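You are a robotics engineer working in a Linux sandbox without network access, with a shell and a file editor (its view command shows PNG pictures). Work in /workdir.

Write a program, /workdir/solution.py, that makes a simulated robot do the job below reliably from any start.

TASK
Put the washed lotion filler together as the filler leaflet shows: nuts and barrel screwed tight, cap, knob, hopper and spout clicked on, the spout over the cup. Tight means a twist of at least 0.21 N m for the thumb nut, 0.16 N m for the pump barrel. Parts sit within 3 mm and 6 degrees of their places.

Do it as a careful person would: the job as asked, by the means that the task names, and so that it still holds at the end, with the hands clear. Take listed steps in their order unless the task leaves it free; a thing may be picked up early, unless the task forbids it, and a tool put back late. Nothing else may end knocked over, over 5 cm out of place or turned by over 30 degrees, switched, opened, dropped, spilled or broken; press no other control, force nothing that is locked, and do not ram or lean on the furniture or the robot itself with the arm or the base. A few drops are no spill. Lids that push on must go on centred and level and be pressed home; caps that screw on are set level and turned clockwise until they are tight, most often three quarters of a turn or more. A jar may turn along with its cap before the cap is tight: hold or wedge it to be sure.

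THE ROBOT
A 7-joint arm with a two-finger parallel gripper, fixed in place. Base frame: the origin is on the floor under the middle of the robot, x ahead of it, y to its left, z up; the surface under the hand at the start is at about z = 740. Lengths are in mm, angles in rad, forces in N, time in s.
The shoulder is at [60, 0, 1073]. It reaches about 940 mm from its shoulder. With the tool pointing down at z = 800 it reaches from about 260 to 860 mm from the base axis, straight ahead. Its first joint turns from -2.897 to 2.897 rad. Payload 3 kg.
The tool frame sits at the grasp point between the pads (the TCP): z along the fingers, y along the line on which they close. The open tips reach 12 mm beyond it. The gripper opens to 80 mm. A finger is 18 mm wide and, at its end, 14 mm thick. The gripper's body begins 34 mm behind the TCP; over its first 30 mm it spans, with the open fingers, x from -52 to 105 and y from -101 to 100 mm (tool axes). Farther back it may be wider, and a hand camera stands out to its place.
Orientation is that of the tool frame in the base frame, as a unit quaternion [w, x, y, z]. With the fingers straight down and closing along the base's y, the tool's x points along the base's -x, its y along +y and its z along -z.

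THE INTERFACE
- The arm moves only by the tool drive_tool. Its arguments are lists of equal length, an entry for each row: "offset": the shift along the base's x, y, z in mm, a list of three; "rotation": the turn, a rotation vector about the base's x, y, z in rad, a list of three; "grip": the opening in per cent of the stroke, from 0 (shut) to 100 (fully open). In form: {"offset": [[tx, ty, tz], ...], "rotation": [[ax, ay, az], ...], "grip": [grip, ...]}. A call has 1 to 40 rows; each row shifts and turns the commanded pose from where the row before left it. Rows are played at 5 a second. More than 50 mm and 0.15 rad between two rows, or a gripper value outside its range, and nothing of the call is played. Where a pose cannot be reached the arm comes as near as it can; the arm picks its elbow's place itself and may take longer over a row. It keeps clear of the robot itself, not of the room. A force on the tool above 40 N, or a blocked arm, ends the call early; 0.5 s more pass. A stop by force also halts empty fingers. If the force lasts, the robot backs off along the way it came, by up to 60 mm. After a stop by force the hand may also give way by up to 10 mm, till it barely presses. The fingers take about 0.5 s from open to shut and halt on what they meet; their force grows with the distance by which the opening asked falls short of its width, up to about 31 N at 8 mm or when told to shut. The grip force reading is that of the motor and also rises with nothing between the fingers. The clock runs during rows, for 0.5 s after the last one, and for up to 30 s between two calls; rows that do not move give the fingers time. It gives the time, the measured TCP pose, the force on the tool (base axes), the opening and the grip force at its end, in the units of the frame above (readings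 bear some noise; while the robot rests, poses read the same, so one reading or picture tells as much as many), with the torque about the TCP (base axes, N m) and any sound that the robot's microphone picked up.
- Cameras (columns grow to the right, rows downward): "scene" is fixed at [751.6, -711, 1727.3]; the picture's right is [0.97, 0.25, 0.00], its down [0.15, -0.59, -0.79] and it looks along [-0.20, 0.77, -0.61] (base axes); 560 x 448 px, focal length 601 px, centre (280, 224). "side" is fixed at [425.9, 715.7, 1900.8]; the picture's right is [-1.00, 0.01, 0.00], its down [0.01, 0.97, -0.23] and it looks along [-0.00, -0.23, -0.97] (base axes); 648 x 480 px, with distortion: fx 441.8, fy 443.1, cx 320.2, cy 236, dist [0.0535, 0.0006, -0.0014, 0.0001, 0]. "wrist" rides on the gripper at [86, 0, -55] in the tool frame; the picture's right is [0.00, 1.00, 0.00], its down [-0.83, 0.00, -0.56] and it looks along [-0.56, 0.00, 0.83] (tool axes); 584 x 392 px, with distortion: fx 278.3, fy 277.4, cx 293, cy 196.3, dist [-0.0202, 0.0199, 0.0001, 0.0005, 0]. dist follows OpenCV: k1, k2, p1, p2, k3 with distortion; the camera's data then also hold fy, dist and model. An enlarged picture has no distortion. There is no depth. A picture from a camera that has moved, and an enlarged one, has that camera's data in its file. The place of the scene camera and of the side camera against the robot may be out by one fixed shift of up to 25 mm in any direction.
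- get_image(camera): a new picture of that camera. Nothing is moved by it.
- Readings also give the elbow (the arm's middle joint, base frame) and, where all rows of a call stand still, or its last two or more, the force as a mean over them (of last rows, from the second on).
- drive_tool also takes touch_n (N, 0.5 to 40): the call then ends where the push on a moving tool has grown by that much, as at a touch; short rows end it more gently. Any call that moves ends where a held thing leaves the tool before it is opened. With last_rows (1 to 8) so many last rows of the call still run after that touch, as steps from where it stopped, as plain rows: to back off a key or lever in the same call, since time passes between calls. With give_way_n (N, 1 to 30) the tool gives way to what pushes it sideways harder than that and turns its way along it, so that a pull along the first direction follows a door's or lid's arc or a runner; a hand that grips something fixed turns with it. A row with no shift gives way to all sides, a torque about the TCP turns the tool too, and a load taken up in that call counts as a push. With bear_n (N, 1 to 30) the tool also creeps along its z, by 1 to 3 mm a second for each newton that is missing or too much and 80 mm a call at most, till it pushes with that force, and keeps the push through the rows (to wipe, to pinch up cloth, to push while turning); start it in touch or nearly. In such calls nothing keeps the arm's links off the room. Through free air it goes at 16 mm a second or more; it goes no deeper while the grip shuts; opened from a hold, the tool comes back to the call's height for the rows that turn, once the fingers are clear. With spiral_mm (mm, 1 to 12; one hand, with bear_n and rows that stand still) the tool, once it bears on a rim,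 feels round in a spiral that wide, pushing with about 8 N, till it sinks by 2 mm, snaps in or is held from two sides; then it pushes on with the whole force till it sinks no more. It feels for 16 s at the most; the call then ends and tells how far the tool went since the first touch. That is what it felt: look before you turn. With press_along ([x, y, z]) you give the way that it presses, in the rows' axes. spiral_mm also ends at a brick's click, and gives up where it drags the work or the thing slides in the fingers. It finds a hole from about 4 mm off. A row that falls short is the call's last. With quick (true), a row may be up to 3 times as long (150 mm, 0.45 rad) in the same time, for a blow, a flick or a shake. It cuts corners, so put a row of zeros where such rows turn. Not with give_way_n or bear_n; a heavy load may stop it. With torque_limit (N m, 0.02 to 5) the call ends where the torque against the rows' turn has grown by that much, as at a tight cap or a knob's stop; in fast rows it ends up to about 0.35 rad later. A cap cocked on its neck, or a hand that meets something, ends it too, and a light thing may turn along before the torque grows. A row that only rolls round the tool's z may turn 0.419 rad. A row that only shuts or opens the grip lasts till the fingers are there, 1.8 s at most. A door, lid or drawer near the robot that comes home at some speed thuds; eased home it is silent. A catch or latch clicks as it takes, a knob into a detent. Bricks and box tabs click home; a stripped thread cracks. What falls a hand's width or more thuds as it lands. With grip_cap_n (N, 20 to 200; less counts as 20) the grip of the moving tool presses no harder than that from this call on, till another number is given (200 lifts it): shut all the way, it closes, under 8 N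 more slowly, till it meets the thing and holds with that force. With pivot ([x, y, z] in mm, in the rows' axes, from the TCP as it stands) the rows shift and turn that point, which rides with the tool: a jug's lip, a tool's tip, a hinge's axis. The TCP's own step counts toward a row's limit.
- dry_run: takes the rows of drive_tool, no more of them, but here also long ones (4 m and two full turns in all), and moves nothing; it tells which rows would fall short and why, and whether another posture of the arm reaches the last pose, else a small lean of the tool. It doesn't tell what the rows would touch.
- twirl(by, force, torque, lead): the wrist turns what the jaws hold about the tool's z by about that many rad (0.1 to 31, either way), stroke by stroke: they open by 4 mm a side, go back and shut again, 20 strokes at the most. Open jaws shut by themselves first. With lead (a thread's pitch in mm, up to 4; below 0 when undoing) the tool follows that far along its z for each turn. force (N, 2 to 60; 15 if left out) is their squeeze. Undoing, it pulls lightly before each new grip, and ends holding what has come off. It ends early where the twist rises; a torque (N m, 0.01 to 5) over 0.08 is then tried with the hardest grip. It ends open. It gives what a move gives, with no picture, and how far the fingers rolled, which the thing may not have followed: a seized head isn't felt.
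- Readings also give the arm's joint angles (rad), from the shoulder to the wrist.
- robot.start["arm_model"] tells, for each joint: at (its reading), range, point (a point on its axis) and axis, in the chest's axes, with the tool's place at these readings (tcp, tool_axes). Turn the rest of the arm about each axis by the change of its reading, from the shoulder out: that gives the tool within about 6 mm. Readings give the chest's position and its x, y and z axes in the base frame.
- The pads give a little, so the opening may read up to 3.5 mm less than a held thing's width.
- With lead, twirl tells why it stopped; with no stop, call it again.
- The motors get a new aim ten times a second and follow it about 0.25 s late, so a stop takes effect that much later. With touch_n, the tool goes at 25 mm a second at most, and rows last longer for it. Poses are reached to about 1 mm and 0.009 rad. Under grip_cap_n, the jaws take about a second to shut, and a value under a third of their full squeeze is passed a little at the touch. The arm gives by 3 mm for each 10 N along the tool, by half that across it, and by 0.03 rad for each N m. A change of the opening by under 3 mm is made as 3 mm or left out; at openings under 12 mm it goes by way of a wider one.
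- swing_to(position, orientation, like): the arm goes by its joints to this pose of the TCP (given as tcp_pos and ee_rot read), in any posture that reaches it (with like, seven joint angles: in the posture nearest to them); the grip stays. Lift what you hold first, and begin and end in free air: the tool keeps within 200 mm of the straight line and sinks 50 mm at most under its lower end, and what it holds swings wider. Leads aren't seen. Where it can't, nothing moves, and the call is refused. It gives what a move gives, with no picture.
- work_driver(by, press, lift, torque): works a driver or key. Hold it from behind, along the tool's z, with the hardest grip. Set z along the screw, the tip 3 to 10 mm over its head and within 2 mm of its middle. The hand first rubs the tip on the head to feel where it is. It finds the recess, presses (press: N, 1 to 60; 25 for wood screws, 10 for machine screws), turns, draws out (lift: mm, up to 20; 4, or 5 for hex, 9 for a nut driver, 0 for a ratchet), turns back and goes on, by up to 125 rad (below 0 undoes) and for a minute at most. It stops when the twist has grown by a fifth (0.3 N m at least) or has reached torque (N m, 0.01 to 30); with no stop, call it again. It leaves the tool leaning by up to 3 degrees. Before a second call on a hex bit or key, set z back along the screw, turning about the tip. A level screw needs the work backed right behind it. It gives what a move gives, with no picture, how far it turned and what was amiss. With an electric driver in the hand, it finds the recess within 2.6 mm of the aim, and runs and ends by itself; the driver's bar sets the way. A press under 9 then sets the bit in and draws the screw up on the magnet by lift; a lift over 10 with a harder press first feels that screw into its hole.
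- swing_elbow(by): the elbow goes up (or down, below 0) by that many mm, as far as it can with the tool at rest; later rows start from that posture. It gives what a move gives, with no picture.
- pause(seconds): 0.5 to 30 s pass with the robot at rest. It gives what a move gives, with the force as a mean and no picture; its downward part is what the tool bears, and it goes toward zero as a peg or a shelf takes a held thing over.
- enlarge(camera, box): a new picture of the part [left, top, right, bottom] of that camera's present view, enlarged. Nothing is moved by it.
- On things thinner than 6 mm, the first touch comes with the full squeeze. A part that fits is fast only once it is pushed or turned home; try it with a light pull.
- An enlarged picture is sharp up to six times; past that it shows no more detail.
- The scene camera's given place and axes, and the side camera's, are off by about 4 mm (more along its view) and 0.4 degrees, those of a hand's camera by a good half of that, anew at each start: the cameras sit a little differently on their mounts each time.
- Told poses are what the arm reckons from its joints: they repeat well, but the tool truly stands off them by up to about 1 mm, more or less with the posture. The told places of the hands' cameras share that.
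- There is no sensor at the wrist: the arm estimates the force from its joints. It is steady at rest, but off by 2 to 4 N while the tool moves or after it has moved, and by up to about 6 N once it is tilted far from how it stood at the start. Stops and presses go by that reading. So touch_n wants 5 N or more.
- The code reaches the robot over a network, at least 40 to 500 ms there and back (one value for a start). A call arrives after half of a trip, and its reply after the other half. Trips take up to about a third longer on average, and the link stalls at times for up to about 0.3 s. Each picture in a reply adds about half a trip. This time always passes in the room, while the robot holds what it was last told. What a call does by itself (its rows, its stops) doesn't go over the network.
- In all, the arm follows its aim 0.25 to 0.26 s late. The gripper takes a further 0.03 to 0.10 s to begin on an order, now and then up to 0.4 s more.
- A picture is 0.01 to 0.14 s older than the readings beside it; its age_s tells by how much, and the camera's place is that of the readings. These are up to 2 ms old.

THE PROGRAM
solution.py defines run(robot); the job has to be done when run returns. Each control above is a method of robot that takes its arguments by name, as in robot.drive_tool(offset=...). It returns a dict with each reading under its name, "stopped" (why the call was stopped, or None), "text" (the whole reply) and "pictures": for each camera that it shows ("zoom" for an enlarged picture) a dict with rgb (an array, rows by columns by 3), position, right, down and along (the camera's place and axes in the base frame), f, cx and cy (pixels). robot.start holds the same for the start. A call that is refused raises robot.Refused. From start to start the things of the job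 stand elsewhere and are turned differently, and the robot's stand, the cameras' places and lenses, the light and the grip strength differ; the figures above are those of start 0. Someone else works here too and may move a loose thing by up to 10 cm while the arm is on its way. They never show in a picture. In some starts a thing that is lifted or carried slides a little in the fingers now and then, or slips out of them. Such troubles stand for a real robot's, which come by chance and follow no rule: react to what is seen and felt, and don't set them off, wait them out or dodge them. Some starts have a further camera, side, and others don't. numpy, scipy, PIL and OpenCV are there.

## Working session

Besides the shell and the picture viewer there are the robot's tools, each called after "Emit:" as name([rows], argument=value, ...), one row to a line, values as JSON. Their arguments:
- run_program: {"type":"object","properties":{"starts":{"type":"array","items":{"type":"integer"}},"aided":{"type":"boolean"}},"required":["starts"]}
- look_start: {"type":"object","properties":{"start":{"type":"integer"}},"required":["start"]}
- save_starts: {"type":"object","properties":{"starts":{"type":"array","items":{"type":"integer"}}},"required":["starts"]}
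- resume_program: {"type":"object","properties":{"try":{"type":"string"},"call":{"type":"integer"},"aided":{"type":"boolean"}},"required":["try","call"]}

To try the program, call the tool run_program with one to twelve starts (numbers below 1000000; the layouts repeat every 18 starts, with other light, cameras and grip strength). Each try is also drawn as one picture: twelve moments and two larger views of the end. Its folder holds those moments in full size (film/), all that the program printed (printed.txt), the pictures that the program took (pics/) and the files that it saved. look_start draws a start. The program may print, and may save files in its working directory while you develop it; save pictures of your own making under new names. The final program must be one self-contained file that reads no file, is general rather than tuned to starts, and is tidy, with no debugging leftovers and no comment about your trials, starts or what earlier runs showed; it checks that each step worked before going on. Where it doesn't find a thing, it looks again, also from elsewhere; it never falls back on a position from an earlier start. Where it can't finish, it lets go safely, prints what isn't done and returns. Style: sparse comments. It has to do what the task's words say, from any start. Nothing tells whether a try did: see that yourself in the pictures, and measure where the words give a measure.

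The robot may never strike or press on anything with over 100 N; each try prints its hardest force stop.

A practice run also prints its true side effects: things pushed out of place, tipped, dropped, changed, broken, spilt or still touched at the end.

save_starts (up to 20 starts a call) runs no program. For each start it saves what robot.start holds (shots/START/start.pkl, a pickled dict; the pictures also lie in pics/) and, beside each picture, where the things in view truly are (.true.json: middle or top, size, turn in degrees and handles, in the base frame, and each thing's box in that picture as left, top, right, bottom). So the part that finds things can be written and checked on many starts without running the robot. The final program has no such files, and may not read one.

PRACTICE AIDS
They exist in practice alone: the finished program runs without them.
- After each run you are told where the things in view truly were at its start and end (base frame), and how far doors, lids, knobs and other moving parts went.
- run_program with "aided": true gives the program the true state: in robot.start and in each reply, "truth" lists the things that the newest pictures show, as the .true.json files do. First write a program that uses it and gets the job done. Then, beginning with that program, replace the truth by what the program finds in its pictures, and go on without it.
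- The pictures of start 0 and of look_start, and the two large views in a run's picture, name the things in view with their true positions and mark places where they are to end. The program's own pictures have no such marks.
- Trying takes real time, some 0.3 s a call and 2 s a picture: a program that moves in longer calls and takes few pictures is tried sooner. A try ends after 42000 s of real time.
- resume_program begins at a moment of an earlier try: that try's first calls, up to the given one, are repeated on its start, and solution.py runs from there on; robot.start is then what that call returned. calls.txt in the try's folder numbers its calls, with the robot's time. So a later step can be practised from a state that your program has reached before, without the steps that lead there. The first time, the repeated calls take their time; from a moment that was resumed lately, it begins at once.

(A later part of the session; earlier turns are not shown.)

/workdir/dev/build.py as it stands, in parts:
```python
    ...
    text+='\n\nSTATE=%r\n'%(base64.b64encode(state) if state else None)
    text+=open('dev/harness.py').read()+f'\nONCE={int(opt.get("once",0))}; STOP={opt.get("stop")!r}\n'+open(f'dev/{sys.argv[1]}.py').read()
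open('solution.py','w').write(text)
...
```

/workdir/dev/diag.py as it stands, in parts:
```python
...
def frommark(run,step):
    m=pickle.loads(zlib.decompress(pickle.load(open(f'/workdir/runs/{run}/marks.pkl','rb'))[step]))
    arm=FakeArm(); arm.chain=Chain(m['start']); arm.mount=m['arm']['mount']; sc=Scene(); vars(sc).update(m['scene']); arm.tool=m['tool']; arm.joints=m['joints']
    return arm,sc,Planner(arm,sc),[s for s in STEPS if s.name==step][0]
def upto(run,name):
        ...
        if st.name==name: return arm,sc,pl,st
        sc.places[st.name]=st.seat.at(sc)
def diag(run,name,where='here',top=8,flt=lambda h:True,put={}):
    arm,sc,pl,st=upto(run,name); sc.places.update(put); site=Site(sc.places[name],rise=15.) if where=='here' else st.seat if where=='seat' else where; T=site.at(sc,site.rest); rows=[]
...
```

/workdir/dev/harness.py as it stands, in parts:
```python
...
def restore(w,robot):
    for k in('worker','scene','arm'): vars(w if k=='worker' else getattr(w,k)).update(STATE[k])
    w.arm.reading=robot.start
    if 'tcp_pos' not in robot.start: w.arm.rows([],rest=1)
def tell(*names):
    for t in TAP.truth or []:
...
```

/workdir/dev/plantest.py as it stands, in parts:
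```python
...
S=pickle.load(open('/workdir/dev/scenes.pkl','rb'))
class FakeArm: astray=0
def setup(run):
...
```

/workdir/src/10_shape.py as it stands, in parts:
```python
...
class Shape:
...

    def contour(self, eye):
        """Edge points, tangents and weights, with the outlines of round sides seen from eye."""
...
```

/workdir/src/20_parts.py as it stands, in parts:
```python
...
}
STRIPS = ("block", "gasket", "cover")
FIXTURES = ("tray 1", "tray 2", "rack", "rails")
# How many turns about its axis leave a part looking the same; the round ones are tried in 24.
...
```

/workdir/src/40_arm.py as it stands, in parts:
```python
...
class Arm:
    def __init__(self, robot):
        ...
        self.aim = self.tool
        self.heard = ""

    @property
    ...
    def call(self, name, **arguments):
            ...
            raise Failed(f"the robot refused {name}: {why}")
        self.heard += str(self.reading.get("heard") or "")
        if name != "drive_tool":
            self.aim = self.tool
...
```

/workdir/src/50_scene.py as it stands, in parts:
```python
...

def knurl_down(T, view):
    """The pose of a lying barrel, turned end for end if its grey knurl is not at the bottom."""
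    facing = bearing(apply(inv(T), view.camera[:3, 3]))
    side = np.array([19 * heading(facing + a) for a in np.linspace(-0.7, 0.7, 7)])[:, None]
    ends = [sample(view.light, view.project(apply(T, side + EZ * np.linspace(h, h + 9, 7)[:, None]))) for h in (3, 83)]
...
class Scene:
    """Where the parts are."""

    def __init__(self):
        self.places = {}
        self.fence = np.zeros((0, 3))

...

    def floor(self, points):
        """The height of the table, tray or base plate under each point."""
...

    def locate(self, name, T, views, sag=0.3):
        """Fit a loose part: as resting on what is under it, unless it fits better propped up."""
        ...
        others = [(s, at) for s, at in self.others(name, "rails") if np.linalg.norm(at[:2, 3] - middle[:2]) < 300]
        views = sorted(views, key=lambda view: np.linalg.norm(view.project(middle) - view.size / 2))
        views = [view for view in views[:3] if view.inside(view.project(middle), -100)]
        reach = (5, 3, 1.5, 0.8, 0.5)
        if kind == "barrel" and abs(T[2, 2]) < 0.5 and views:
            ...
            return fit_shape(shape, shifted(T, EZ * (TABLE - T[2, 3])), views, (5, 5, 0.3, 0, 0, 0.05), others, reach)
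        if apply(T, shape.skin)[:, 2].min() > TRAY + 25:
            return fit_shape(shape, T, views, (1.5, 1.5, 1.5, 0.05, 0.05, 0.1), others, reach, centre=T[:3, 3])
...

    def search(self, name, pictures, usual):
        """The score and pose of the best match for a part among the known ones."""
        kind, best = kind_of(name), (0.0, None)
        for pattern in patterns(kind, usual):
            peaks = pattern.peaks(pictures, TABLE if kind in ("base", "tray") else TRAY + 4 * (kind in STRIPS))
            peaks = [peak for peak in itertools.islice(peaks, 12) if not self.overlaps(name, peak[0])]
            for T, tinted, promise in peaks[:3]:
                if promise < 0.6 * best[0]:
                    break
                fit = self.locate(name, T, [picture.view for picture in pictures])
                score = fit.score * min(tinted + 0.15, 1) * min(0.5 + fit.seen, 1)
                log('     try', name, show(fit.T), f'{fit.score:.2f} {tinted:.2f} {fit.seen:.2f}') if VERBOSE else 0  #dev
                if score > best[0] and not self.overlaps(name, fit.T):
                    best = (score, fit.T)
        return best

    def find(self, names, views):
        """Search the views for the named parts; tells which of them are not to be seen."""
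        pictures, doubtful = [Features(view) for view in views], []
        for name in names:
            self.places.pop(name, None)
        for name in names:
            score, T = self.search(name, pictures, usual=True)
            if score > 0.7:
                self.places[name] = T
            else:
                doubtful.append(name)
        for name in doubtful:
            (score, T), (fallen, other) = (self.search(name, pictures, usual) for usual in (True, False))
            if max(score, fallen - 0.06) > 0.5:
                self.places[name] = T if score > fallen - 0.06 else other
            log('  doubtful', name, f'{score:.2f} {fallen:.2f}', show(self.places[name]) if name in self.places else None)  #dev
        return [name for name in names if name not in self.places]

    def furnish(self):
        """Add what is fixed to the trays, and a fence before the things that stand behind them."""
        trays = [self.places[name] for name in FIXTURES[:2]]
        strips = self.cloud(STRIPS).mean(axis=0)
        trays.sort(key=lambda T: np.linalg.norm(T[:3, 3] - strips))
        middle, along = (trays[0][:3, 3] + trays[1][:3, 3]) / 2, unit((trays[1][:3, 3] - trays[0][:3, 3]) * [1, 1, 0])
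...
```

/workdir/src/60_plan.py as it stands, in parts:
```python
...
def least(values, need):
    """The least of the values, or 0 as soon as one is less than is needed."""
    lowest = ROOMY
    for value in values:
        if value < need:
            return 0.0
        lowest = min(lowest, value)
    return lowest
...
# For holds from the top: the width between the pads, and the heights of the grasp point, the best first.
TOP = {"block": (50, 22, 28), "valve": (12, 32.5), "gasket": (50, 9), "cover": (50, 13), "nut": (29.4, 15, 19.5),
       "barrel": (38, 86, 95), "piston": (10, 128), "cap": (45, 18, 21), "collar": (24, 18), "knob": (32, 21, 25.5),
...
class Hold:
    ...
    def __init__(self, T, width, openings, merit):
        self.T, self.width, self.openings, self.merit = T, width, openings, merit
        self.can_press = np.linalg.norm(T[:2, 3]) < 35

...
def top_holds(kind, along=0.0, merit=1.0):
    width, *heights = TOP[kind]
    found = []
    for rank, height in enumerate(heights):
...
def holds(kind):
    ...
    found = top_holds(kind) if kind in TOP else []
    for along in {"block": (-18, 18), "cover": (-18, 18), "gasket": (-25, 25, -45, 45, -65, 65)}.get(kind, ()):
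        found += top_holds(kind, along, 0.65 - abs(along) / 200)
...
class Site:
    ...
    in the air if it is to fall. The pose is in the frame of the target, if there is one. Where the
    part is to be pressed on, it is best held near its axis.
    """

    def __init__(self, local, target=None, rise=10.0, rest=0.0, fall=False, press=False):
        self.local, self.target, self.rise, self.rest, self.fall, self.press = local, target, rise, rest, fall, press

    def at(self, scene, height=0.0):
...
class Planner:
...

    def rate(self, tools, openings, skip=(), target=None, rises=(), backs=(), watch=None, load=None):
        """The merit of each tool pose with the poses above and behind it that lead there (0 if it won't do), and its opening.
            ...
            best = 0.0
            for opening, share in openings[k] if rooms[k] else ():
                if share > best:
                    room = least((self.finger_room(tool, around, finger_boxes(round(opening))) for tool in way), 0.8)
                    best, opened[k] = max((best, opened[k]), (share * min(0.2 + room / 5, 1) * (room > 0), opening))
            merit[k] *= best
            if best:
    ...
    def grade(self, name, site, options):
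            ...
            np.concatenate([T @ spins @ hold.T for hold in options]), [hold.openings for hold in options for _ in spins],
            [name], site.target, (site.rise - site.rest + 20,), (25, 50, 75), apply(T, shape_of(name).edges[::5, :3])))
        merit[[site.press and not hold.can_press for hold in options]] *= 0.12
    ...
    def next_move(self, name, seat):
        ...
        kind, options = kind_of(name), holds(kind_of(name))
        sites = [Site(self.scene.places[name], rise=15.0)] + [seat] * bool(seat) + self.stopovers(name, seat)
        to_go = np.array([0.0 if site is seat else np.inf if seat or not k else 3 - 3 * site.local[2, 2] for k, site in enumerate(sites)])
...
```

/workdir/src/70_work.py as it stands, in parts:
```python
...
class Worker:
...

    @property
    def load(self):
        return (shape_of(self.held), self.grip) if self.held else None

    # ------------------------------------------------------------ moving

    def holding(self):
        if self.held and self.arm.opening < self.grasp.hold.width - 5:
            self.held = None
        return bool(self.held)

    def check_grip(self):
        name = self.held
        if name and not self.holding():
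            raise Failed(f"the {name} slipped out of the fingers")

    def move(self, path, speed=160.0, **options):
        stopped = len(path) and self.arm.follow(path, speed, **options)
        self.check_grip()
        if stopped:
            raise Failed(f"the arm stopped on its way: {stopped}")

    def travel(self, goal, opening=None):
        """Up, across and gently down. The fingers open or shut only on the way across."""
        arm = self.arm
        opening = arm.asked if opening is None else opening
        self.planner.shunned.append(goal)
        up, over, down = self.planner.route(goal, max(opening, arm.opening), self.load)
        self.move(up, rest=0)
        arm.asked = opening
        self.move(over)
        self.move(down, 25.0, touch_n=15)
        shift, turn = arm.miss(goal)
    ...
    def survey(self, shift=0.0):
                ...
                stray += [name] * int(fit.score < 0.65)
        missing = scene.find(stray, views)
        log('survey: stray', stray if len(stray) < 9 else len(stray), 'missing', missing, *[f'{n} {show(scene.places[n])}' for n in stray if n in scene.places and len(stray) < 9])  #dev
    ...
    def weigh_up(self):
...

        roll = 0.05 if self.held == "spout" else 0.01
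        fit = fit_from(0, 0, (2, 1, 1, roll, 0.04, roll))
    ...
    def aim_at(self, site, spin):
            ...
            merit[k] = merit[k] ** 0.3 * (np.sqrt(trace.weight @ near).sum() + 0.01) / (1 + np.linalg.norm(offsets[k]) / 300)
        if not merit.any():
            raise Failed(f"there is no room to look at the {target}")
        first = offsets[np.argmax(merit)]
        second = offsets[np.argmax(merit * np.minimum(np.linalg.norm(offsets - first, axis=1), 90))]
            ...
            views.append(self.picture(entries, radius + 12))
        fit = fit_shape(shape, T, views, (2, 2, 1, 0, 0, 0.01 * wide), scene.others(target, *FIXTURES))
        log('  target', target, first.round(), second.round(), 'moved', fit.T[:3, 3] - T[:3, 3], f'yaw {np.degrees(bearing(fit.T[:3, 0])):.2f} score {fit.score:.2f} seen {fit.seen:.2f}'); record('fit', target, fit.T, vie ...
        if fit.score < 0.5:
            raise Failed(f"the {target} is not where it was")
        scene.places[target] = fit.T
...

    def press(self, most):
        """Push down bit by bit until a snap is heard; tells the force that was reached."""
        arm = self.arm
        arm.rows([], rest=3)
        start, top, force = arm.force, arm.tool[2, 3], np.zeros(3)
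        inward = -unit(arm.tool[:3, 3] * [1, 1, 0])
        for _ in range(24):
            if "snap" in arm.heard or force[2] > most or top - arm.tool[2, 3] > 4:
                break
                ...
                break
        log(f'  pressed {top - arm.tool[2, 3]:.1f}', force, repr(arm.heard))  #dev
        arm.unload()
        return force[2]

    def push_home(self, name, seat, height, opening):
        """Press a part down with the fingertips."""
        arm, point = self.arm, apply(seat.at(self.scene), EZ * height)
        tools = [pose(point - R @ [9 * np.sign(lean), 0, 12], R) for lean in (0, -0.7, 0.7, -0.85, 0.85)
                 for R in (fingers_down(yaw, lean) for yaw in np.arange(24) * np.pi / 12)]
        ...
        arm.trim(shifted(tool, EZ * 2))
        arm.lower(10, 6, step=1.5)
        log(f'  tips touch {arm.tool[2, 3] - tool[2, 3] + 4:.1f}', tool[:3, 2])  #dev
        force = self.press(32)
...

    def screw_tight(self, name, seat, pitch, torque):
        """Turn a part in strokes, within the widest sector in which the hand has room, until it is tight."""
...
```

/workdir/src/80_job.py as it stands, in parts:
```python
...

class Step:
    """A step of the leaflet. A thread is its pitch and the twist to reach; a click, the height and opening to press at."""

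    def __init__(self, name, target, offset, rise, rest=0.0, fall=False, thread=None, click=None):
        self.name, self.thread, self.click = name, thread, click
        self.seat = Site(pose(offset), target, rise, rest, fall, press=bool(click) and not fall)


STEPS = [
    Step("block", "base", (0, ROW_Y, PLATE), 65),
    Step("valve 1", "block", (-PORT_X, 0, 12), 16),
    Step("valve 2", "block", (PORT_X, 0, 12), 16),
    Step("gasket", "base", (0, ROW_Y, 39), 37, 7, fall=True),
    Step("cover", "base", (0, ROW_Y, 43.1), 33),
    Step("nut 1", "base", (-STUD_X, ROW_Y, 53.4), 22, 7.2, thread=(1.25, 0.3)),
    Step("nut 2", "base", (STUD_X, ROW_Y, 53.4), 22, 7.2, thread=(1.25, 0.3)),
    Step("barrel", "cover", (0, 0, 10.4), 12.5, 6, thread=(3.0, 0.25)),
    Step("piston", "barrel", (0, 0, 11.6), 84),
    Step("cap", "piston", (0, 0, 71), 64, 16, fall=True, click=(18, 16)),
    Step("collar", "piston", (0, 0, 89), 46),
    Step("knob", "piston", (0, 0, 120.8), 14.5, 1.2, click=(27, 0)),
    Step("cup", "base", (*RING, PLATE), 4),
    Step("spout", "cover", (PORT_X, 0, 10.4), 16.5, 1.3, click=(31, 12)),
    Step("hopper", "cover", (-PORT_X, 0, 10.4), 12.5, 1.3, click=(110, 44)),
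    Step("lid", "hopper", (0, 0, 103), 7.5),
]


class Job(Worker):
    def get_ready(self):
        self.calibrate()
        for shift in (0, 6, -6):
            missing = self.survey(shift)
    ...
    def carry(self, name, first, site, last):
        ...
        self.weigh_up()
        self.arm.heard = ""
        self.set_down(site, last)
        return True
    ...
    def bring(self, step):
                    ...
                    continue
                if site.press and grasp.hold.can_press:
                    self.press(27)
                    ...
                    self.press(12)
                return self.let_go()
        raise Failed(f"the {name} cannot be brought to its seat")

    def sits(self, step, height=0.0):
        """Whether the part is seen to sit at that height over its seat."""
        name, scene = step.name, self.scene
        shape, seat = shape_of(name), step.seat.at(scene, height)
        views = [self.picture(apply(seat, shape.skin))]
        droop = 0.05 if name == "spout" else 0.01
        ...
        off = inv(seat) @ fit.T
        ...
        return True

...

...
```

View /tmp/f.png

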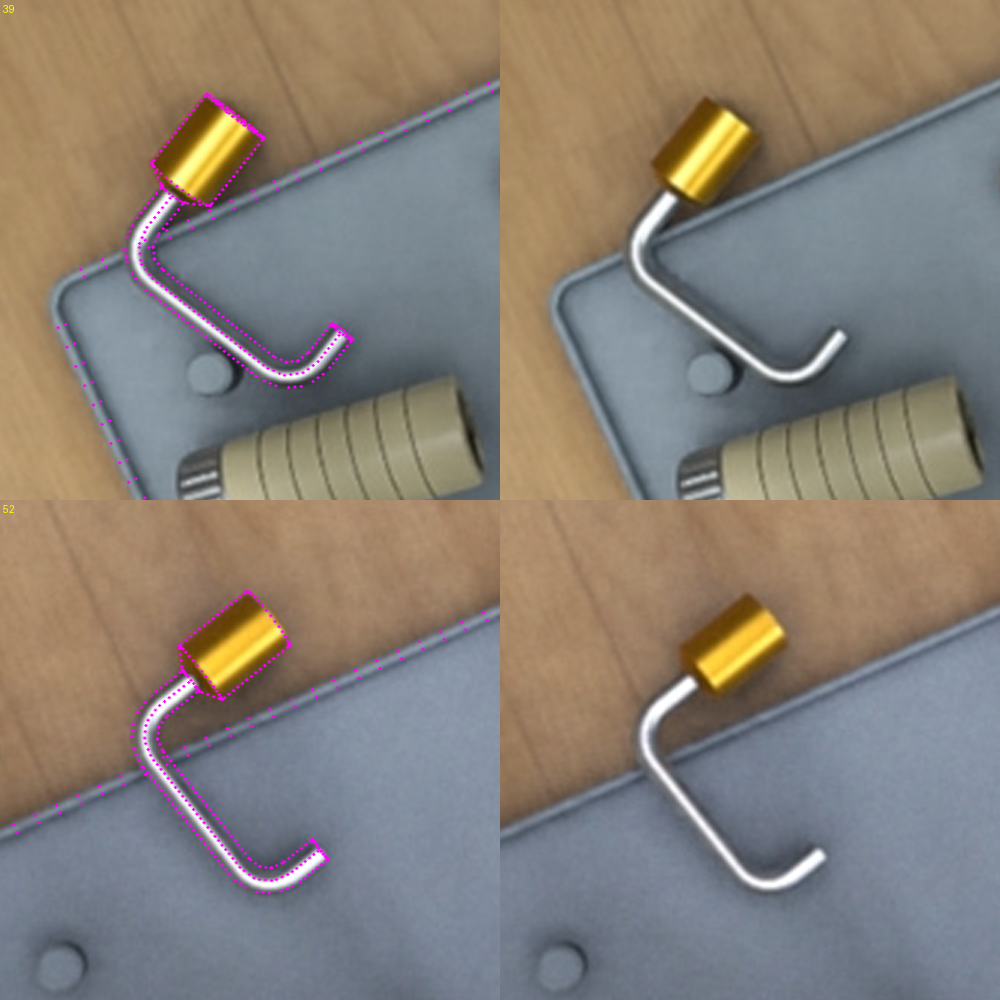

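```bash
cd /workdir && export OMP_NUM_THREADS=1 && for d in runs/029* runs/031*; do r=$(basename $d); W=230 dev/p.sh $r "mark spout" "mark hopper" | grep -E "plan spout.*seat \(|pressed|tips touch|gripped spout" | sed 's/.*plan spout//; s/array//; s/\[[0-9]* [0-9]*s\]//; s/off.*//' | tr '\n' ';' | cut -c1-330 | sed "s/^/$r /"; echo; done | grep -v "^$"
cat > /tmp/a.py <<'EOF'
exec(open('/workdir/dev/diag.py').read())
for run in S:
    arm,sc,pl,st=upto(run,'spout'); seat=st.seat; sc.places['spout']=seat.at(sc); out=[]
    for at,opening,leans in (((0,0,31),12,(0,.7,.85)),((0,0,31),12,(.55,1.0,1.15,1.3)),((0,-12,66.6),0,(0,.2,.35,.5)),((0,-12,66.6),0,(.65,.8,.95))):
        point=apply(seat.at(sc),at)
        tools=[pose(point-R@[9*np.sign(lean),0,12],R) for lean in set(leans)|{-l for l in leans} for R in (fingers_down(yaw,lean) for yaw in np.arange(24)*np.pi/12)]
        own=apply(sc.places['spout'],SHAPES['spout'].skin); own=own[own[:,2]>point[2]+8]
        tools=[shifted(t,EZ*4) for t in tools if HAND_BOXES.distance(apply(inv(t),own))>4 and finger_boxes(opening).distance(apply(inv(t),own))>1]
        m=pl.merits(tools,opening,['spout'],seat.target,rises=(8,),backs=(30,60)); k=np.argmax(m)
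        out.append(f'{m.max():.2f} n{(m>0).sum():2d} z{(tools[k][:3,2]@seat.at(sc)[:3,:3]).round(1)}')
    print(int(run.split('start')[1])%18,' | '.join(out))
EOF
python3 /tmp/a.py
```

```text
029_start18  gripped spout 23.2 33.9 ; merit 0.33 seat (([0., -50., 59.]), 0.25, 12); gripped spout 7.8 33.7 ; tips touch 3.6 [-0.73 -0.19 -0.66]; pressed 1.8 [-0.95 0.31 15.13] 'snap';
029_start20  gripped spout 23.2 33.3 ; merit 0.28 seat (([0., -50., 59.]), 0.25, 12); merit 0.29 seat (([0., -50., 59.]), 0.25, 12); gripped spout 8.6 33.4 ; tips touch 4.9 [-0.73 -0.19 -0.66]; pressed 1.2 [0.33 -0.16 13.85] 'snap';
031_start40  gripped spout 22.8 34.9 ; gripped spout 23.1 35.0 ; merit 0.12 seat (([0. , -30.31, 59.62]), 0.6, [12.0, 12.0], [0.12]); gripped spout 8.8 35.1 ; pressed 3.6 [1.63 2.63 27.92] ''; tips touch 2.2 [-0.75 0. -0.66]; pressed 1.3 [-1.48 -1.16 13.51] 'snap'; merit 0.11 seat (([4.36, 0.44, 23.09]), 0.82, [12.0, 12.0], [0.11]); gripped
031_start44  gripped spout 8.1 31.4 ; gripped spout 23.0 31.0 ; merit 0.15 seat (([0. , -30.31, 59.62]), 0.6, [12.0, 12.0], [0.15]); gripped spout 8.7 31.2 ; pressed 1.9 [1.81 1.5 10.03] 'snap';
031_start45  gripped spout 23.2 26.5 ; gripped spout 23.2 26.4 ; merit 0.18 seat (([0. , -30.31, 59.62]), 0.6, [12.0, 12.0], [0.18]); gripped spout 8.8 26.4 ; pressed 3.7 [-1.25 -0.81 29.58] '';
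031_start46  gripped spout 22.9 34.4 ; gripped spout 23.2 35.4 ; merit 0.11 seat (([0. , -30.31, 59.62]), 0.6, [12.0, 12.0], [0.11]); gripped spout 9.0 34.8 ; pressed 2.1 [2.9 5.15 16.62] 'snap';
031_start47  gripped spout 23.0 37.4 ; merit 0.14 seat (([4.36, -0.44, 23.09]), 0.82, [12.0, 12.0], [0.14]); gripped spout 23.1 38.2 ; pressed 1.1 [0.81 0.19 18.1 ] 'snap';
031_start48  merit 0.21 seat (([4.36, -0.44, 23.09]), 0.82, [12.0, 12.0], [0.21]); gripped spout 23.0 44.1 ; pressed 1.1 [0.62 1.62 10.12] 'snap';
031_start49  gripped spout 22.9 30.4 ; gripped spout 23.2 30.0 ; gripped spout 9.0 30.3 ; merit 0.18 seat (([3.56, 2.56, 23.09]), 0.82, [12.0, 12.0], [0.18]); gripped spout 23.2 29.9 ; pressed 1.0 [-0.87 -1.46 15.23] 'snap';
1 0.00 n 0 z[ 0.  0. -1.] | 0.54 n13 z[-0.8  0.  -0.5] | 0.80 n31 z[-0.3 -0.2 -0.9] | 0.70 n36 z[-0.1  0.6 -0.8]
9 0.28 n 2 z[-0.2 -0.7 -0.7] | 0.54 n17 z[-0.4 -0.7 -0.5] | 0.76 n27 z[-0.2  0.4 -0.9] | 0.70 n36 z[-0.2  0.6 -0.8]
0 0.18 n 1 z[-0.2 -0.7 -0.7] | 0.54 n 7 z[-0.6 -0.6 -0.5] | 0.83 n28 z[-0.3 -0.2 -0.9] | 0.70 n51 z[-0.4 -0.4 -0.8]
2 0.23 n 2 z[-0.2 -0.7 -0.7] | 0.55 n30 z[-0.4 -0.7 -0.5] | 0.80 n28 z[-0.3 -0.2 -0.9] | 0.70 n54 z[-0.4 -0.4 -0.8]
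3 0.00 n 0 z[ 0.  0. -1.] | 0.32 n 4 z[-0.8  0.  -0.5] | 0.83 n31 z[-0.3 -0.2 -0.9] | 0.70 n52 z[-0.4 -0.4 -0.8]
5 0.61 n 2 z[-0.3 -0.7 -0.7] | 0.54 n 8 z[-0.5 -0.6 -0.5] | 0.76 n27 z[-0.4 -0.3 -0.9] | 0.70 n51 z[-0.4 -0.5 -0.8]
6 0.55 n 1 z[-0.3 -0.7 -0.7] | 0.55 n18 z[-0.8 -0.3 -0.5] | 0.83 n33 z[-0.2  0.3 -0.9] | 0.71 n62 z[-0.6  0.1 -0.8]
8 0.47 n 1 z[-0.3 -0.7 -0.7] | 0.54 n 9 z[-0.5 -0.7 -0.5] | 0.81 n32 z[-0.2  0.3 -0.9] | 0.71 n48 z[-0.6  0.1 -0.8]
12 0.32 n 2 z[-0.2 -0.7 -0.7] | 0.55 n27 z[-0.4 -0.7 -0.5] | 0.83 n29 z[-0.3 -0.2 -0.9] | 0.70 n54 z[-0.4 -0.4 -0.8]
15 0.30 n 2 z[-0.2 -0.7 -0.7] | 0.50 n19 z[-0.2 -0.8 -0.5] | 0.45 n16 z[-0.2  0.4 -0.9] | 0.58 n26 z[-0.1  0.6 -0.8]
13 0.21 n 2 z[-0.2 -0.7 -0.7] | 0.54 n19 z[-0.4 -0.7 -0.5] | 0.80 n31 z[-0.3 -0.2 -0.9] | 0.70 n25 z[-0.5  0.3 -0.8]
17 0.39 n 2 z[-0.2 -0.7 -0.7] | 0.54 n19 z[-0.3 -0.8 -0.5] | 0.76 n30 z[-0.2  0.4 -0.9] | 0.70 n33 z[-0.1  0.6 -0.8]
```

```bash
cd /workdir && export OMP_NUM_THREADS=1 && rm -rf old/src_031 && cp -r src old/src_031 && grep -n "built" src/*.py dev/*.py | cut -c1-170
```

```text
src/70_work.py:12:        self.built = []
src/70_work.py:94:        if self.built and scene.locate("base", scene.places["base"], views).score < 0.55:
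src/70_work.py:95:            old = {name: scene.places.pop(name) for name in ["base"] + self.built}
src/70_work.py:103:            elif name not in self.built and name not in FIXTURES and not (name == "base" and self.built):
src/80_job.py:52:        movable = [step.name for step in STEPS if step.name in self.scene.places and step.name not in self.built]
src/80_job.py:104:        if name not in self.built:
src/80_job.py:108:            self.built.append(name)
src/80_job.py:117:                self.built.remove(name)
dev/plantest.py:16:    job=Job.__new__(Job); job.arm,job.scene,job.planner,job.built=arm,sc,pl,[]
dev/plantest.py:41:        job.built.append(st.name)
```

```bash
cd /workdir && export OMP_NUM_THREADS=1 && python3 - <<'EOF'
exec(open('dev/sub.py').read())
# shapes
sub('10_shape.py','''    def contour(self, eye):''','''    def add(self, other, offset):
        self.faces = np.concatenate([self.faces, other.faces - np.eye(4)[3] * (other.faces[..., :3] @ offset)[..., None]])
        self.skin = np.concatenate([self.skin, other.skin + offset])
        self.edges = np.concatenate([self.edges, other.edges + np.r_[offset, np.zeros(4)]])
        self.limbs += [(a + offset, b + offset, *rest) for a, b, *rest in other.limbs]
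        return self

    def contour(self, eye):''')
sub('20_parts.py','''STRIPS = ("block", "gasket", "cover")
''','''# The parts that go over both studs, with the heights of their undersides and tops in the stack.
STRIPS = {"block": (PLATE, 39), "gasket": (39, 43.1), "cover": (43.1, 53.5)}
''')
# scene
sub('50_scene.py','''    """Where the parts are."""

    def __init__(self):
        self.places = {}
''','''    """Where the parts are, which of them are built in, and where those that are missed were last."""

    def __init__(self):
        self.places, self.built, self.last = {}, [], {}
''')
between('50_scene.py','    def floor(self, points):','    def locate','''    @property
    def stack(self):
        return [name for name in STRIPS if name in self.built]

    def floor(self, points):
        """The height of the table, tray, base plate or stack under each point."""
        height = np.full(np.shape(points)[:-1], TABLE)
        tops = [("tray 1", (145, 160), TRAY), ("tray 2", (145, 160), TRAY), ("base", (125, 75), TABLE + PLATE)]
        for name, half, top in tops + [(name, (115, 25), TABLE + STRIPS[name][1]) for name in self.stack[-1:]]:
            if name in self.places:
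                height = np.where(np.all(np.abs(apply(inv(self.places[name]), points)[..., :2]) < half, axis=-1), top, height)
        return height

    def move_base(self, T):
        change = T @ inv(self.places["base"])
        self.places.update({name: change @ self.places[name] for name in ["base"] + self.built})

    def follow_base(self, views):
        """Move the base and what is built on it if the views show that it was pushed; tells how well it fits."""
        old, whole = self.places["base"], Shape().add(SHAPES["base"], np.zeros(3))
        for name in self.stack:
            whole.add(SHAPES[name], np.array([0, ROW_Y, STRIPS[name][0]]))
        others, views = self.others("base", *self.stack, *FIXTURES), facing(views, old[:3, 3])
        score = judge(whole, old, views, others).score
        fit = max((fit_shape(whole, old, views, (5, 5, 0.3, 0, 0, 0.03), others, (*wide, 3, 1.5, 0.8, 0.5))
                   for wide in ((), (9, 5))), key=lambda fit: fit.score)
        log('  base', f'{score:.2f} -> {fit.score:.2f}', (inv(old) @ fit.T)[:3, 3], f'{np.degrees(bearing((inv(old) @ fit.T)[:3, 0])):.2f}')  #dev
        if fit.score > max(score + 0.06, 0.6):
            self.move_base(fit.T)
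        return max(score, fit.score)

''')
sub('50_scene.py','''def knurl_down(''','''def facing(views, point):
    """The three views that have the point nearest to their middle."""
    return sorted(views, key=lambda view: np.linalg.norm(view.project(point) - view.size / 2))[:3]


def knurl_down(''')
sub('50_scene.py','''        views = sorted(views, key=lambda view: np.linalg.norm(view.project(middle) - view.size / 2))
        views = [view for view in views[:3] if view.inside(view.project(middle), -100)]
''','''        views = [view for view in facing(views, middle) if view.inside(view.project(middle), -100)]
''')
sub('50_scene.py','''    facing = bearing(apply(inv(T), view.camera[:3, 3]))
    side = np.array([19 * heading(facing + a)''','''    front = bearing(apply(inv(T), view.camera[:3, 3]))
    side = np.array([19 * heading(front + a)''')
sub('50_scene.py','.min() > TRAY + 25:','.min() > TABLE + PLATE + 8:')
between('50_scene.py','    def search(self','    def furnish','''    def search(self, name, pictures, usual):
        """The score and pose of the best match for a part among the known ones."""
        kind, shape, best = kind_of(name), shape_of(name), (0.0, None)
        levels = [TRAY + 4 * (kind in STRIPS)] + [TABLE + STRIPS[top][1] for top in self.stack[-1:]]
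        for pattern, level in itertools.product(patterns(kind, usual), [TABLE] if kind in ("base", "tray") else levels):
            peaks = []
            for T, tinted, promise in itertools.islice(pattern.peaks(pictures, level), 12):
                lift = (self.floor(apply(T, shape.balance)) - level) * (level > TABLE)
                if abs(lift) < 12 and not self.overlaps(name, shifted(T, EZ * lift)):
                    peaks.append((shifted(T, EZ * max(lift, 0)), tinted, promise))
            for T, tinted, promise in peaks[:3]:
                if promise < 0.6 * best[0]:
                    break
                fit = self.locate(name, T, [picture.view for picture in pictures])
                away = np.linalg.norm((T - self.last.get(name, T))[:2, 3])
                score = fit.score * min(tinted + 0.15, 1) * min(0.5 + fit.seen, 1) * np.interp(away, (200, 600), (1, 0.72))
                log('     try', name, show(fit.T), f'{fit.score:.2f} {tinted:.2f} {fit.seen:.2f}') if VERBOSE else 0  #dev
                if score > best[0] and not self.overlaps(name, fit.T):
                    best = (score, fit.T)
        return best

    def find(self, names, views):
        """Search the views for the named parts; tells which of them are not to be seen."""
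        pictures, doubtful = [Features(view) for view in views], []
        self.last.update({name: self.places.pop(name) for name in names if name in self.places})
        for name in names:
            score, T = self.search(name, pictures, usual=True)
            if score > 0.7:
                self.places[name] = T
            else:
                doubtful.append(name)
        for name in doubtful:
            (score, T), (fallen, other) = (self.search(name, pictures, usual) for usual in (True, False))
            if max(score, fallen - 0.06) > 0.5:
                self.places[name] = T if score > fallen - 0.06 else other
            log('  doubtful', name, f'{score:.2f} {fallen:.2f}', show(self.places[name]) if name in self.places else None)  #dev
        return [name for name in names if name not in self.places]

''')
# plan
sub('60_plan.py','"cover": (50, 13),','"cover": (28.2, 24.8),')
sub('60_plan.py','self.can_press = np.linalg.norm(T[:2, 3]) < 35','self.can_press = np.linalg.norm(T[:2, 3]) < 15')
sub('60_plan.py','''    width, *heights = TOP[kind]
    found = []''','''    width, *heights = (50, 13) if kind == "cover" and along else TOP[kind]
    found = []''')
sub('60_plan.py','{"block": (-18, 18), "cover": (-18, 18), "gasket"','{"block": (-18, 18), "gasket"')
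sub('60_plan.py','*= 0.12','*= 0.3')
sub('60_plan.py','''    part is to be pressed on, it is best held near its axis.
    """

    def __init__(self, local, target=None, rise=10.0, rest=0.0, fall=False, press=False):
        self.local, self.target, self.rise, self.rest, self.fall, self.press = local, target, rise, rest, fall, press
''','''    part is to be pressed on, it is best held near its axis. If need be, the fingers may brush what
    lies beside a part that is taken.
    """

    def __init__(self, local, target=None, rise=10.0, rest=0.0, fall=False, press=False, brush=False):
        self.local, self.target, self.rise, self.rest = local, target, rise, rest
        self.fall, self.press, self.brush = fall, press, brush
''')
sub('60_plan.py','''    """The least of the values, or 0 as soon as one is less than is needed."""
    lowest = ROOMY
    for value in values:
        if value < need:
            return 0.0
''','''    """The least of the values, or minus infinity as soon as one is less than is needed."""
    lowest = ROOMY
    for value in values:
        if value < need:
            return -np.inf
''')
sub('60_plan.py','watch=None, load=None):','watch=None, load=None, brush=False):')
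sub('60_plan.py','''            for opening, share in openings[k] if rooms[k] else ():
                if share > best:
                    room = least((self.finger_room(tool, around, finger_boxes(round(opening))) for tool in way), 0.8)
                    best, opened[k] = max((best, opened[k]), (share * min(0.2 + room / 5, 1) * (room > 0), opening))
''','''            for opening, share in openings[k] if rooms[k] > 0 else ():
                if share > best:
                    room = least((self.finger_room(tool, around, finger_boxes(round(opening))) for tool in way), -2 if brush else 0.8)
                    share *= np.interp(room, (-2.1, -2, 0.7, 0.8, 4), (0, 0.03, 0.12, 0.36, 1))
                    best, opened[k] = max((best, opened[k]), (share, opening))
''')
sub('60_plan.py','''apply(T, shape_of(name).edges[::5, :3])))''','''apply(T, shape_of(name).edges[::5, :3]),
            brush=site.brush))''')
sub('60_plan.py','Site(self.scene.places[name], rise=15.0)]','Site(self.scene.places[name], rise=15.0, brush=True)]')
# work
sub('70_work.py','        self.built = []\n','')
sub('70_work.py','''            self.held = None
        return bool(self.held)''','''            self.scene.last[self.held], self.held = self.arm.tool, None
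        return bool(self.held)''')
between('70_work.py','        if self.built and scene.locate("base"','        missing = scene.find(stray','''        if scene.built and scene.follow_base(views) < 0.5:
            apart = Scene()
            if not apart.find(["base"], views):
                scene.move_base(apart.places["base"])
        stray = []
        for name in PARTS:
            if name not in scene.places:
                stray.append(name)
            elif name not in (*scene.built, *FIXTURES) and not (name == "base" and scene.built):
                fit = scene.locate(name, scene.places[name], views)
                scene.places[name] = fit.T
                stray += [name] * int(fit.score < 0.65)
''')
sub('70_work.py','roll = 0.05 if self.held == "spout" else 0.01','roll = 0.05 if self.held in ("spout", "cover") else 0.01')
between('70_work.py','        fit = fit_shape(shape, T, views, (2, 2, 1, 0, 0, 0.01 * wide)',"        log('  target'",'''
        def measure():
            return fit_shape(shape, scene.places[target], views, (2, 2, 1, 0, 0, 0.01 * wide), scene.others(target, *FIXTURES))

        fit = measure()
        if fit.score < 0.75:
            scene.follow_base(views)
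            fit = measure()
''')
sub('70_work.py','''        if fit.score < 0.5:
            raise Failed(f"the {target} is not''','''        if fit.score < 0.58:
            raise Failed(f"the {target} is not''')
sub('70_work.py','''    def press(self, most):
        """Push down bit by bit until a snap is heard; tells the force that was reached."""
        arm = self.arm
        arm.rows([], rest=3)
        start, top, force = arm.force, arm.tool[2, 3], np.zeros(3)
''','''    def press(self, most):
        """Push down bit by bit until a snap is heard or that force is reached."""
        arm = self.arm
        clicks = arm.clicks
        arm.rows([], rest=3)
        start, top, force = arm.force, arm.tool[2, 3], np.zeros(3)
''')
sub('70_work.py','if "snap" in arm.heard or force[2]','if arm.clicks > clicks or force[2]')
sub('70_work.py','''force, repr(arm.heard))  #dev
        arm.unload()
        return force[2]
''','''force, 'snap' * (arm.clicks > clicks))  #dev
        arm.unload()
''')
sub('70_work.py','for lean in (0, -0.7, 0.7, -0.85, 0.85)','for lean in (0, -0.7, 0.7, -0.85, 0.85, -1, 1)')
between('70_work.py','        arm.lower(10, 6, step=1.5)\n        log(f\'  tips','    def screw_tight','''        clicks = arm.clicks
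        arm.lower(10, 6, step=1.5)
        log(f'  tips touch {arm.tool[2, 3] - tool[2, 3] + 4:.1f}', tool[:3, 2])  #dev
        if arm.clicks == clicks:
            self.press(32)
        arm.unload()
        self.move([shifted(arm.aim, EZ * 5), backed(shifted(arm.aim, EZ * 5), 60)], 60.0)
        if arm.clicks == clicks:
            self.planner.shunned.append(tool)

''')
# arm
sub('40_arm.py','''        self.heard = ""
''','''        self.snaps = self.pops = 0
''')
sub('40_arm.py','''        self.heard += str(self.reading.get("heard") or "")
''','''        heard = str(self.reading.get("heard"))
        self.snaps, self.pops = self.snaps + heard.count("snap"), self.pops + heard.count("pop")
''')
sub('40_arm.py','''    @property
    def astray(self):''','''    @property
    def clicks(self):
        """How many parts were heard to snap on and not to pop off again."""
        return self.snaps - self.pops

    @property
    def astray(self):''')
EOF
grep -n "STRIPS" src/*.py | cut -c1-150
```

```text
src/20_parts.py:97:STRIPS = {"block": (PLATE, 39), "gasket": (39, 43.1), "cover": (43.1, 53.5)}
src/35_find.py:110:    axis = EX if kind in STRIPS else EY
src/50_scene.py:40:        return [name for name in STRIPS if name in self.built]
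src/50_scene.py:46:        for name, half, top in tops + [(name, (115, 25), TABLE + STRIPS[name][1]) for name in self.stack[-1:]]:
src/50_scene.py:59:            whole.add(SHAPES[name], np.array([0, ROW_Y, STRIPS[name][0]]))
src/50_scene.py:86:                        if 0.35 < best.score < 0.8 and kind not in STRIPS]
src/50_scene.py:107:        levels = [TRAY + 4 * (kind in STRIPS)] + [TABLE + STRIPS[top][1] for top in self.stack[-1:]]
src/50_scene.py:145:        strips = self.cloud(STRIPS).mean(axis=0)
src/60_plan.py:246:        for pattern in () if kind in STRIPS else patterns(kind, True) + patterns(kind, False)[:1]:
src/70_work.py:147:        shape, T, wide = shape_of(target), scene.places[target], self.held in STRIPS
src/70_work.py:198:        arm.trim(backed(tool, 28), way, tool[:3, 1] if name in STRIPS else way)
src/70_work.py:246:        arm.trim(tool, idle=unit(tool[:3, 1] * [1, 1, 0]) if self.held in STRIPS else EZ)
src/80_job.py:54:            for other in self.planner.obstacles(name, site, [part for part in movable if part not in STRIPS]):
src/80_job.py:71:            if merit < 0.08 and name in STRIPS and self.drag_near(name):
```

```bash
cd /workdir && export OMP_NUM_THREADS=1 && python3 - <<'EOF'
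exec(open('dev/sub.py').read())
between('80_job.py','class Step:','class Job','''class Step:
    """A step of the leaflet. A thread is its pitch and the twist to reach; a push, the height and opening to press at."""

    def __init__(self, name, target, offset, rise, rest=0.0, fall=False, thread=None, push=None, click=False):
        self.name, self.thread, self.push, self.click = name, thread, push, click
        self.seat = Site(pose(offset), target, rise, rest, fall, press=bool(push) and not fall)


STEPS = [
    Step("block", "base", (0, ROW_Y, PLATE), 65),
    Step("valve 1", "block", (-PORT_X, 0, 12), 16),
    Step("valve 2", "block", (PORT_X, 0, 12), 16),
    Step("gasket", "base", (0, ROW_Y, 39), 37, 7, fall=True),
    Step("cover", "base", (0, ROW_Y, 43.1), 33),
    Step("nut 1", "base", (-STUD_X, ROW_Y, 53.4), 22, 7.2, thread=(1.25, 0.3)),
    Step("nut 2", "base", (STUD_X, ROW_Y, 53.4), 22, 7.2, thread=(1.25, 0.3)),
    Step("barrel", "cover", (0, 0, 10.4), 12.5, 6, thread=(3.0, 0.25)),
    Step("piston", "barrel", (0, 0, 11.6), 84),
    Step("cap", "piston", (0, 0, 71), 64, 16, fall=True, push=(18, 16), click=True),
    Step("collar", "piston", (0, 0, 89), 46),
    Step("knob", "piston", (0, 0, 120.8), 14.5, 1.2, push=(27, 0), click=True),
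    Step("cup", "base", (*RING, PLATE), 4),
    Step("spout", "cover", (PORT_X, 0, 10.4), 16.5, 1.3, push=(33, 12), click=True),
    Step("hopper", "cover", (-PORT_X, 0, 10.4), 12.5, 1.3, push=(110, 44), click=True),
    Step("lid", "hopper", (0, 0, 103), 7.5, push=(30, 0)),
]


''')
sub('80_job.py','''class Job(Worker):
''','''class Job(Worker):
    clicks_due = 0

''')
sub('80_job.py','        self.arm.heard = ""\n','')
sub('80_job.py','step.name not in self.built]','step.name not in self.scene.built]')
between('80_job.py','                if site.press and grasp.hold.can_press:','                return self.let_go()','''                if site.press and grasp.hold.can_press and (arm.clicks < self.clicks_due or not step.click):
                    self.press(27 if step.click else 12)
''')
between('80_job.py','    def sits(','    def recover','''    def sits(self, step, height=0.0):
        """Whether the part is seen to sit at that height over its seat."""
        name, scene, shape = step.name, self.scene, shape_of(step.name)
        views = [self.picture(apply(step.seat.at(scene, height), shape.skin))]
        droop, most = (0.05, 0.12) if name == "spout" else (0.04, 0.022) if name in STRIPS else (0.01, 0.08)
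        for doubtful in (False, True):
            if doubtful:
                scene.follow_base(views)
            seat = step.seat.at(scene, height)
            fit = fit_shape(shape, seat, views, (1, 1, 2, droop, droop, 0.03), scene.others(name, *FIXTURES), centre=seat[:3, 3])
            off = inv(seat) @ fit.T
            turn = rotvec(off[:3, :3])
            log('  confirm', name, off[:3, 3], np.degrees(turn), f'score {fit.score:.2f} seen {fit.seen:.2f}'); record('fit', name, fit.T, views); tell(kind_of(name))  #dev
            miss = np.linalg.norm(off[:3, 3])
            if fit.score > 0.5 and miss < (3.5 if doubtful else 2.2) and np.linalg.norm(turn[:2]) < most and abs(turn[2]) < 0.065:
                scene.places[name] = pose([*fit.T[:2, 3], seat[2, 3]], seat[:3, :3])
                return True
        return False

    def click_home(self, step, pops):
        """Press the part until it clicks; after a pop, also the earlier ones that may have come loose."""
        for done in [step, step] + STEPS[:STEPS.index(step)][::-1]:
            if done.push and self.arm.clicks < self.clicks_due and (done is step or self.arm.pops > pops):
                self.push_home(done.name, done.seat, *done.push)

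    def install(self, step):
        name, seat, scene, pops = step.name, step.seat, self.scene, self.arm.pops
        if name not in scene.built:
            self.bring(step)
            if not self.sits(step, seat.rest if step.thread else 0.0):
                raise Failed(f"the {name} does not sit in its place")
            scene.built.append(name)
        if step.thread:
            self.screw_tight(name, seat, *step.thread)
        elif self.arm.clicks < self.clicks_due:
            self.click_home(step, pops)
        else:
            return
        if not self.sits(step) or (step.click and self.arm.clicks < self.clicks_due):
            if step.click:
                scene.built.remove(name)
            raise Failed(f"the {name} is not home")

''')
sub('80_job.py','''    def carry_out(self, step):
''','''    def carry_out(self, step):
        self.clicks_due = self.arm.clicks + step.click
''')
sub('70_work.py','''        if not merit.any():
            raise Failed(f"there is no room to press the {name}")
''','''        if not merit.any():
            return
''')
sub('70_work.py','"""Press a part down with the fingertips."""','"""Press a part down with the fingertips, if there is room for that."""')
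s=open('dev/plantest.py').read()
s=s.replace("job.arm,job.scene,job.planner,job.built=arm,sc,pl,[]","job.arm,job.scene,job.planner=arm,sc,pl").replace("job.built.append","sc.built.append").replace("class FakeArm: astray=0","class FakeArm: astray=0; clicks=0")
open('dev/plantest.py','w').write(s)
s=open('dev/harness.py').read()
s=s.replace("    w.arm.reading=robot.start\n","    w.arm.reading=robot.start\n    if 'built' in STATE['worker']: w.scene.built=STATE['worker']['built']\n")
open('dev/harness.py','w').write(s)
s=open('dev/diag.py').read()
s=s.replace("vars(sc).update(m['scene']);","vars(sc).update(m['scene']); sc.built=m['worker'].get('built',sc.built);").replace("        sc.places[st.name]=st.seat.at(sc)\n","        sc.places[st.name]=st.seat.at(sc); sc.built.append(st.name)\n")
open('dev/diag.py','w').write(s)
EOF
(python3 dev/plantest.py half=0 > /tmp/p0.txt 2>&1 &  python3 dev/plantest.py half=1 > /tmp/p1.txt 2>&1; wait); cat /tmp/p0.txt /tmp/p1.txt | cut -c1-330
cat > /tmp/a.py <<'EOF'
exec(open('/workdir/dev/diag.py').read())
def log(*a): print(*a)
for run in ('031_start39','031_start52'):
    arm,sc,pl,st=upto(run,'spout'); pl.next_move('spout',st.seat)
EOF
python3 /tmp/a.py
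```

```text
1 33s gasket 0.25 op7 x45 | barrel 0 | hopper 1.00 park | barrel 0.10 park l1.57 | spout 0.03 park l1.57 | spout 0.03 port l1.1 | spout 0.06 port l0.36 tube49 | spout 0.15 l0.82 | (spout 15s)
0 23s spout 0.04 park l1.57 | spout 0.05 port l0.82 | spout 0.08 port l0.2 tube31 | spout 0.09 l0.82
3 21s block 0.12 op4 | barrel 0.10 park l1.57 | spout 0.04 park l1.57 | spout 0.05 port l0.82 | spout 0.08 port l0.2 tube49 | spout 0.23 l0.72
6 22s barrel 0 | hopper 1.00 park | barrel 0.11 park l1.57 | spout 0.05 port l0.95 | spout 0.08 port l0.2 tube31 | spout 0.18 l0.82
12 13s barrel 0.11 park l1.57 | spout 0.24 l0.82 | hopper 0.17 l1.1
13 29s barrel 0 | hopper 1.00 park | barrel 0.16 l1.1 | cup 0.21 l0.33 | spout 0.02 park l1.57 | spout 0.02 port l1.1 | spout 0.04 port l0.82 | spout 0.07 l0.2 tube49
9 28s block 0 | DRAG 884 | block 0.03 l0.6 x-18 | DRAG 856 | barrel 0.08 park l1.57 | spout 0.03 park l1.57 | spout 0.04 port l1.1 | spout 0.07 l0.33 tube49
2 20s barrel 0 | piston 1.00 park | barrel 0 | hopper 1.00 park | barrel 0.22 l1.3 | spout 0.05 port l0.82 | spout 0.09 port l0.2 tube49 | spout 0.30 l0.72
5 14s barrel 0.12 park l1.57 | spout 0.07 park l1.57 tube19 | spout 0.16 l0.82
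8 20s barrel 0.25 l1.1 | spout 0.04 park l1.57 tube19 | spout 0.05 port l0.82 | spout 0.08 l0.2 tube49
15 38s barrel 0.09 park l1.57 | spout 0.01 park l1.57 | spout 0.02 port l1.1 | spout 0.03 port l0.33 tube49 | spout 0.06 l0.33 tube49 | (spout 24s)
17 19s barrel 0.11 park l1.85 | spout 0.03 park l1.3 | spout 0.03 port l0.82 | spout 0.06 l0.46 tube49 | hopper 0.11 l0.95
plan spout merit 0.02 via None [504.9  184.04 757.13] z[86.6 50.  -0. ] yaw120.0 (array([ 7.96,  0.8 , 19.01]), 1.57, [12.0, 12.0], [0.04, 0.18, 0.11])
plan spout merit 0.02 via None [473.09 168.24 757.12] z[ 50.  -86.6  -0. ] yaw30.0 (array([ 7.96,  0.8 , 19.01]), 1.57, [12.0, 12.0], [0.03, 0.08])
```

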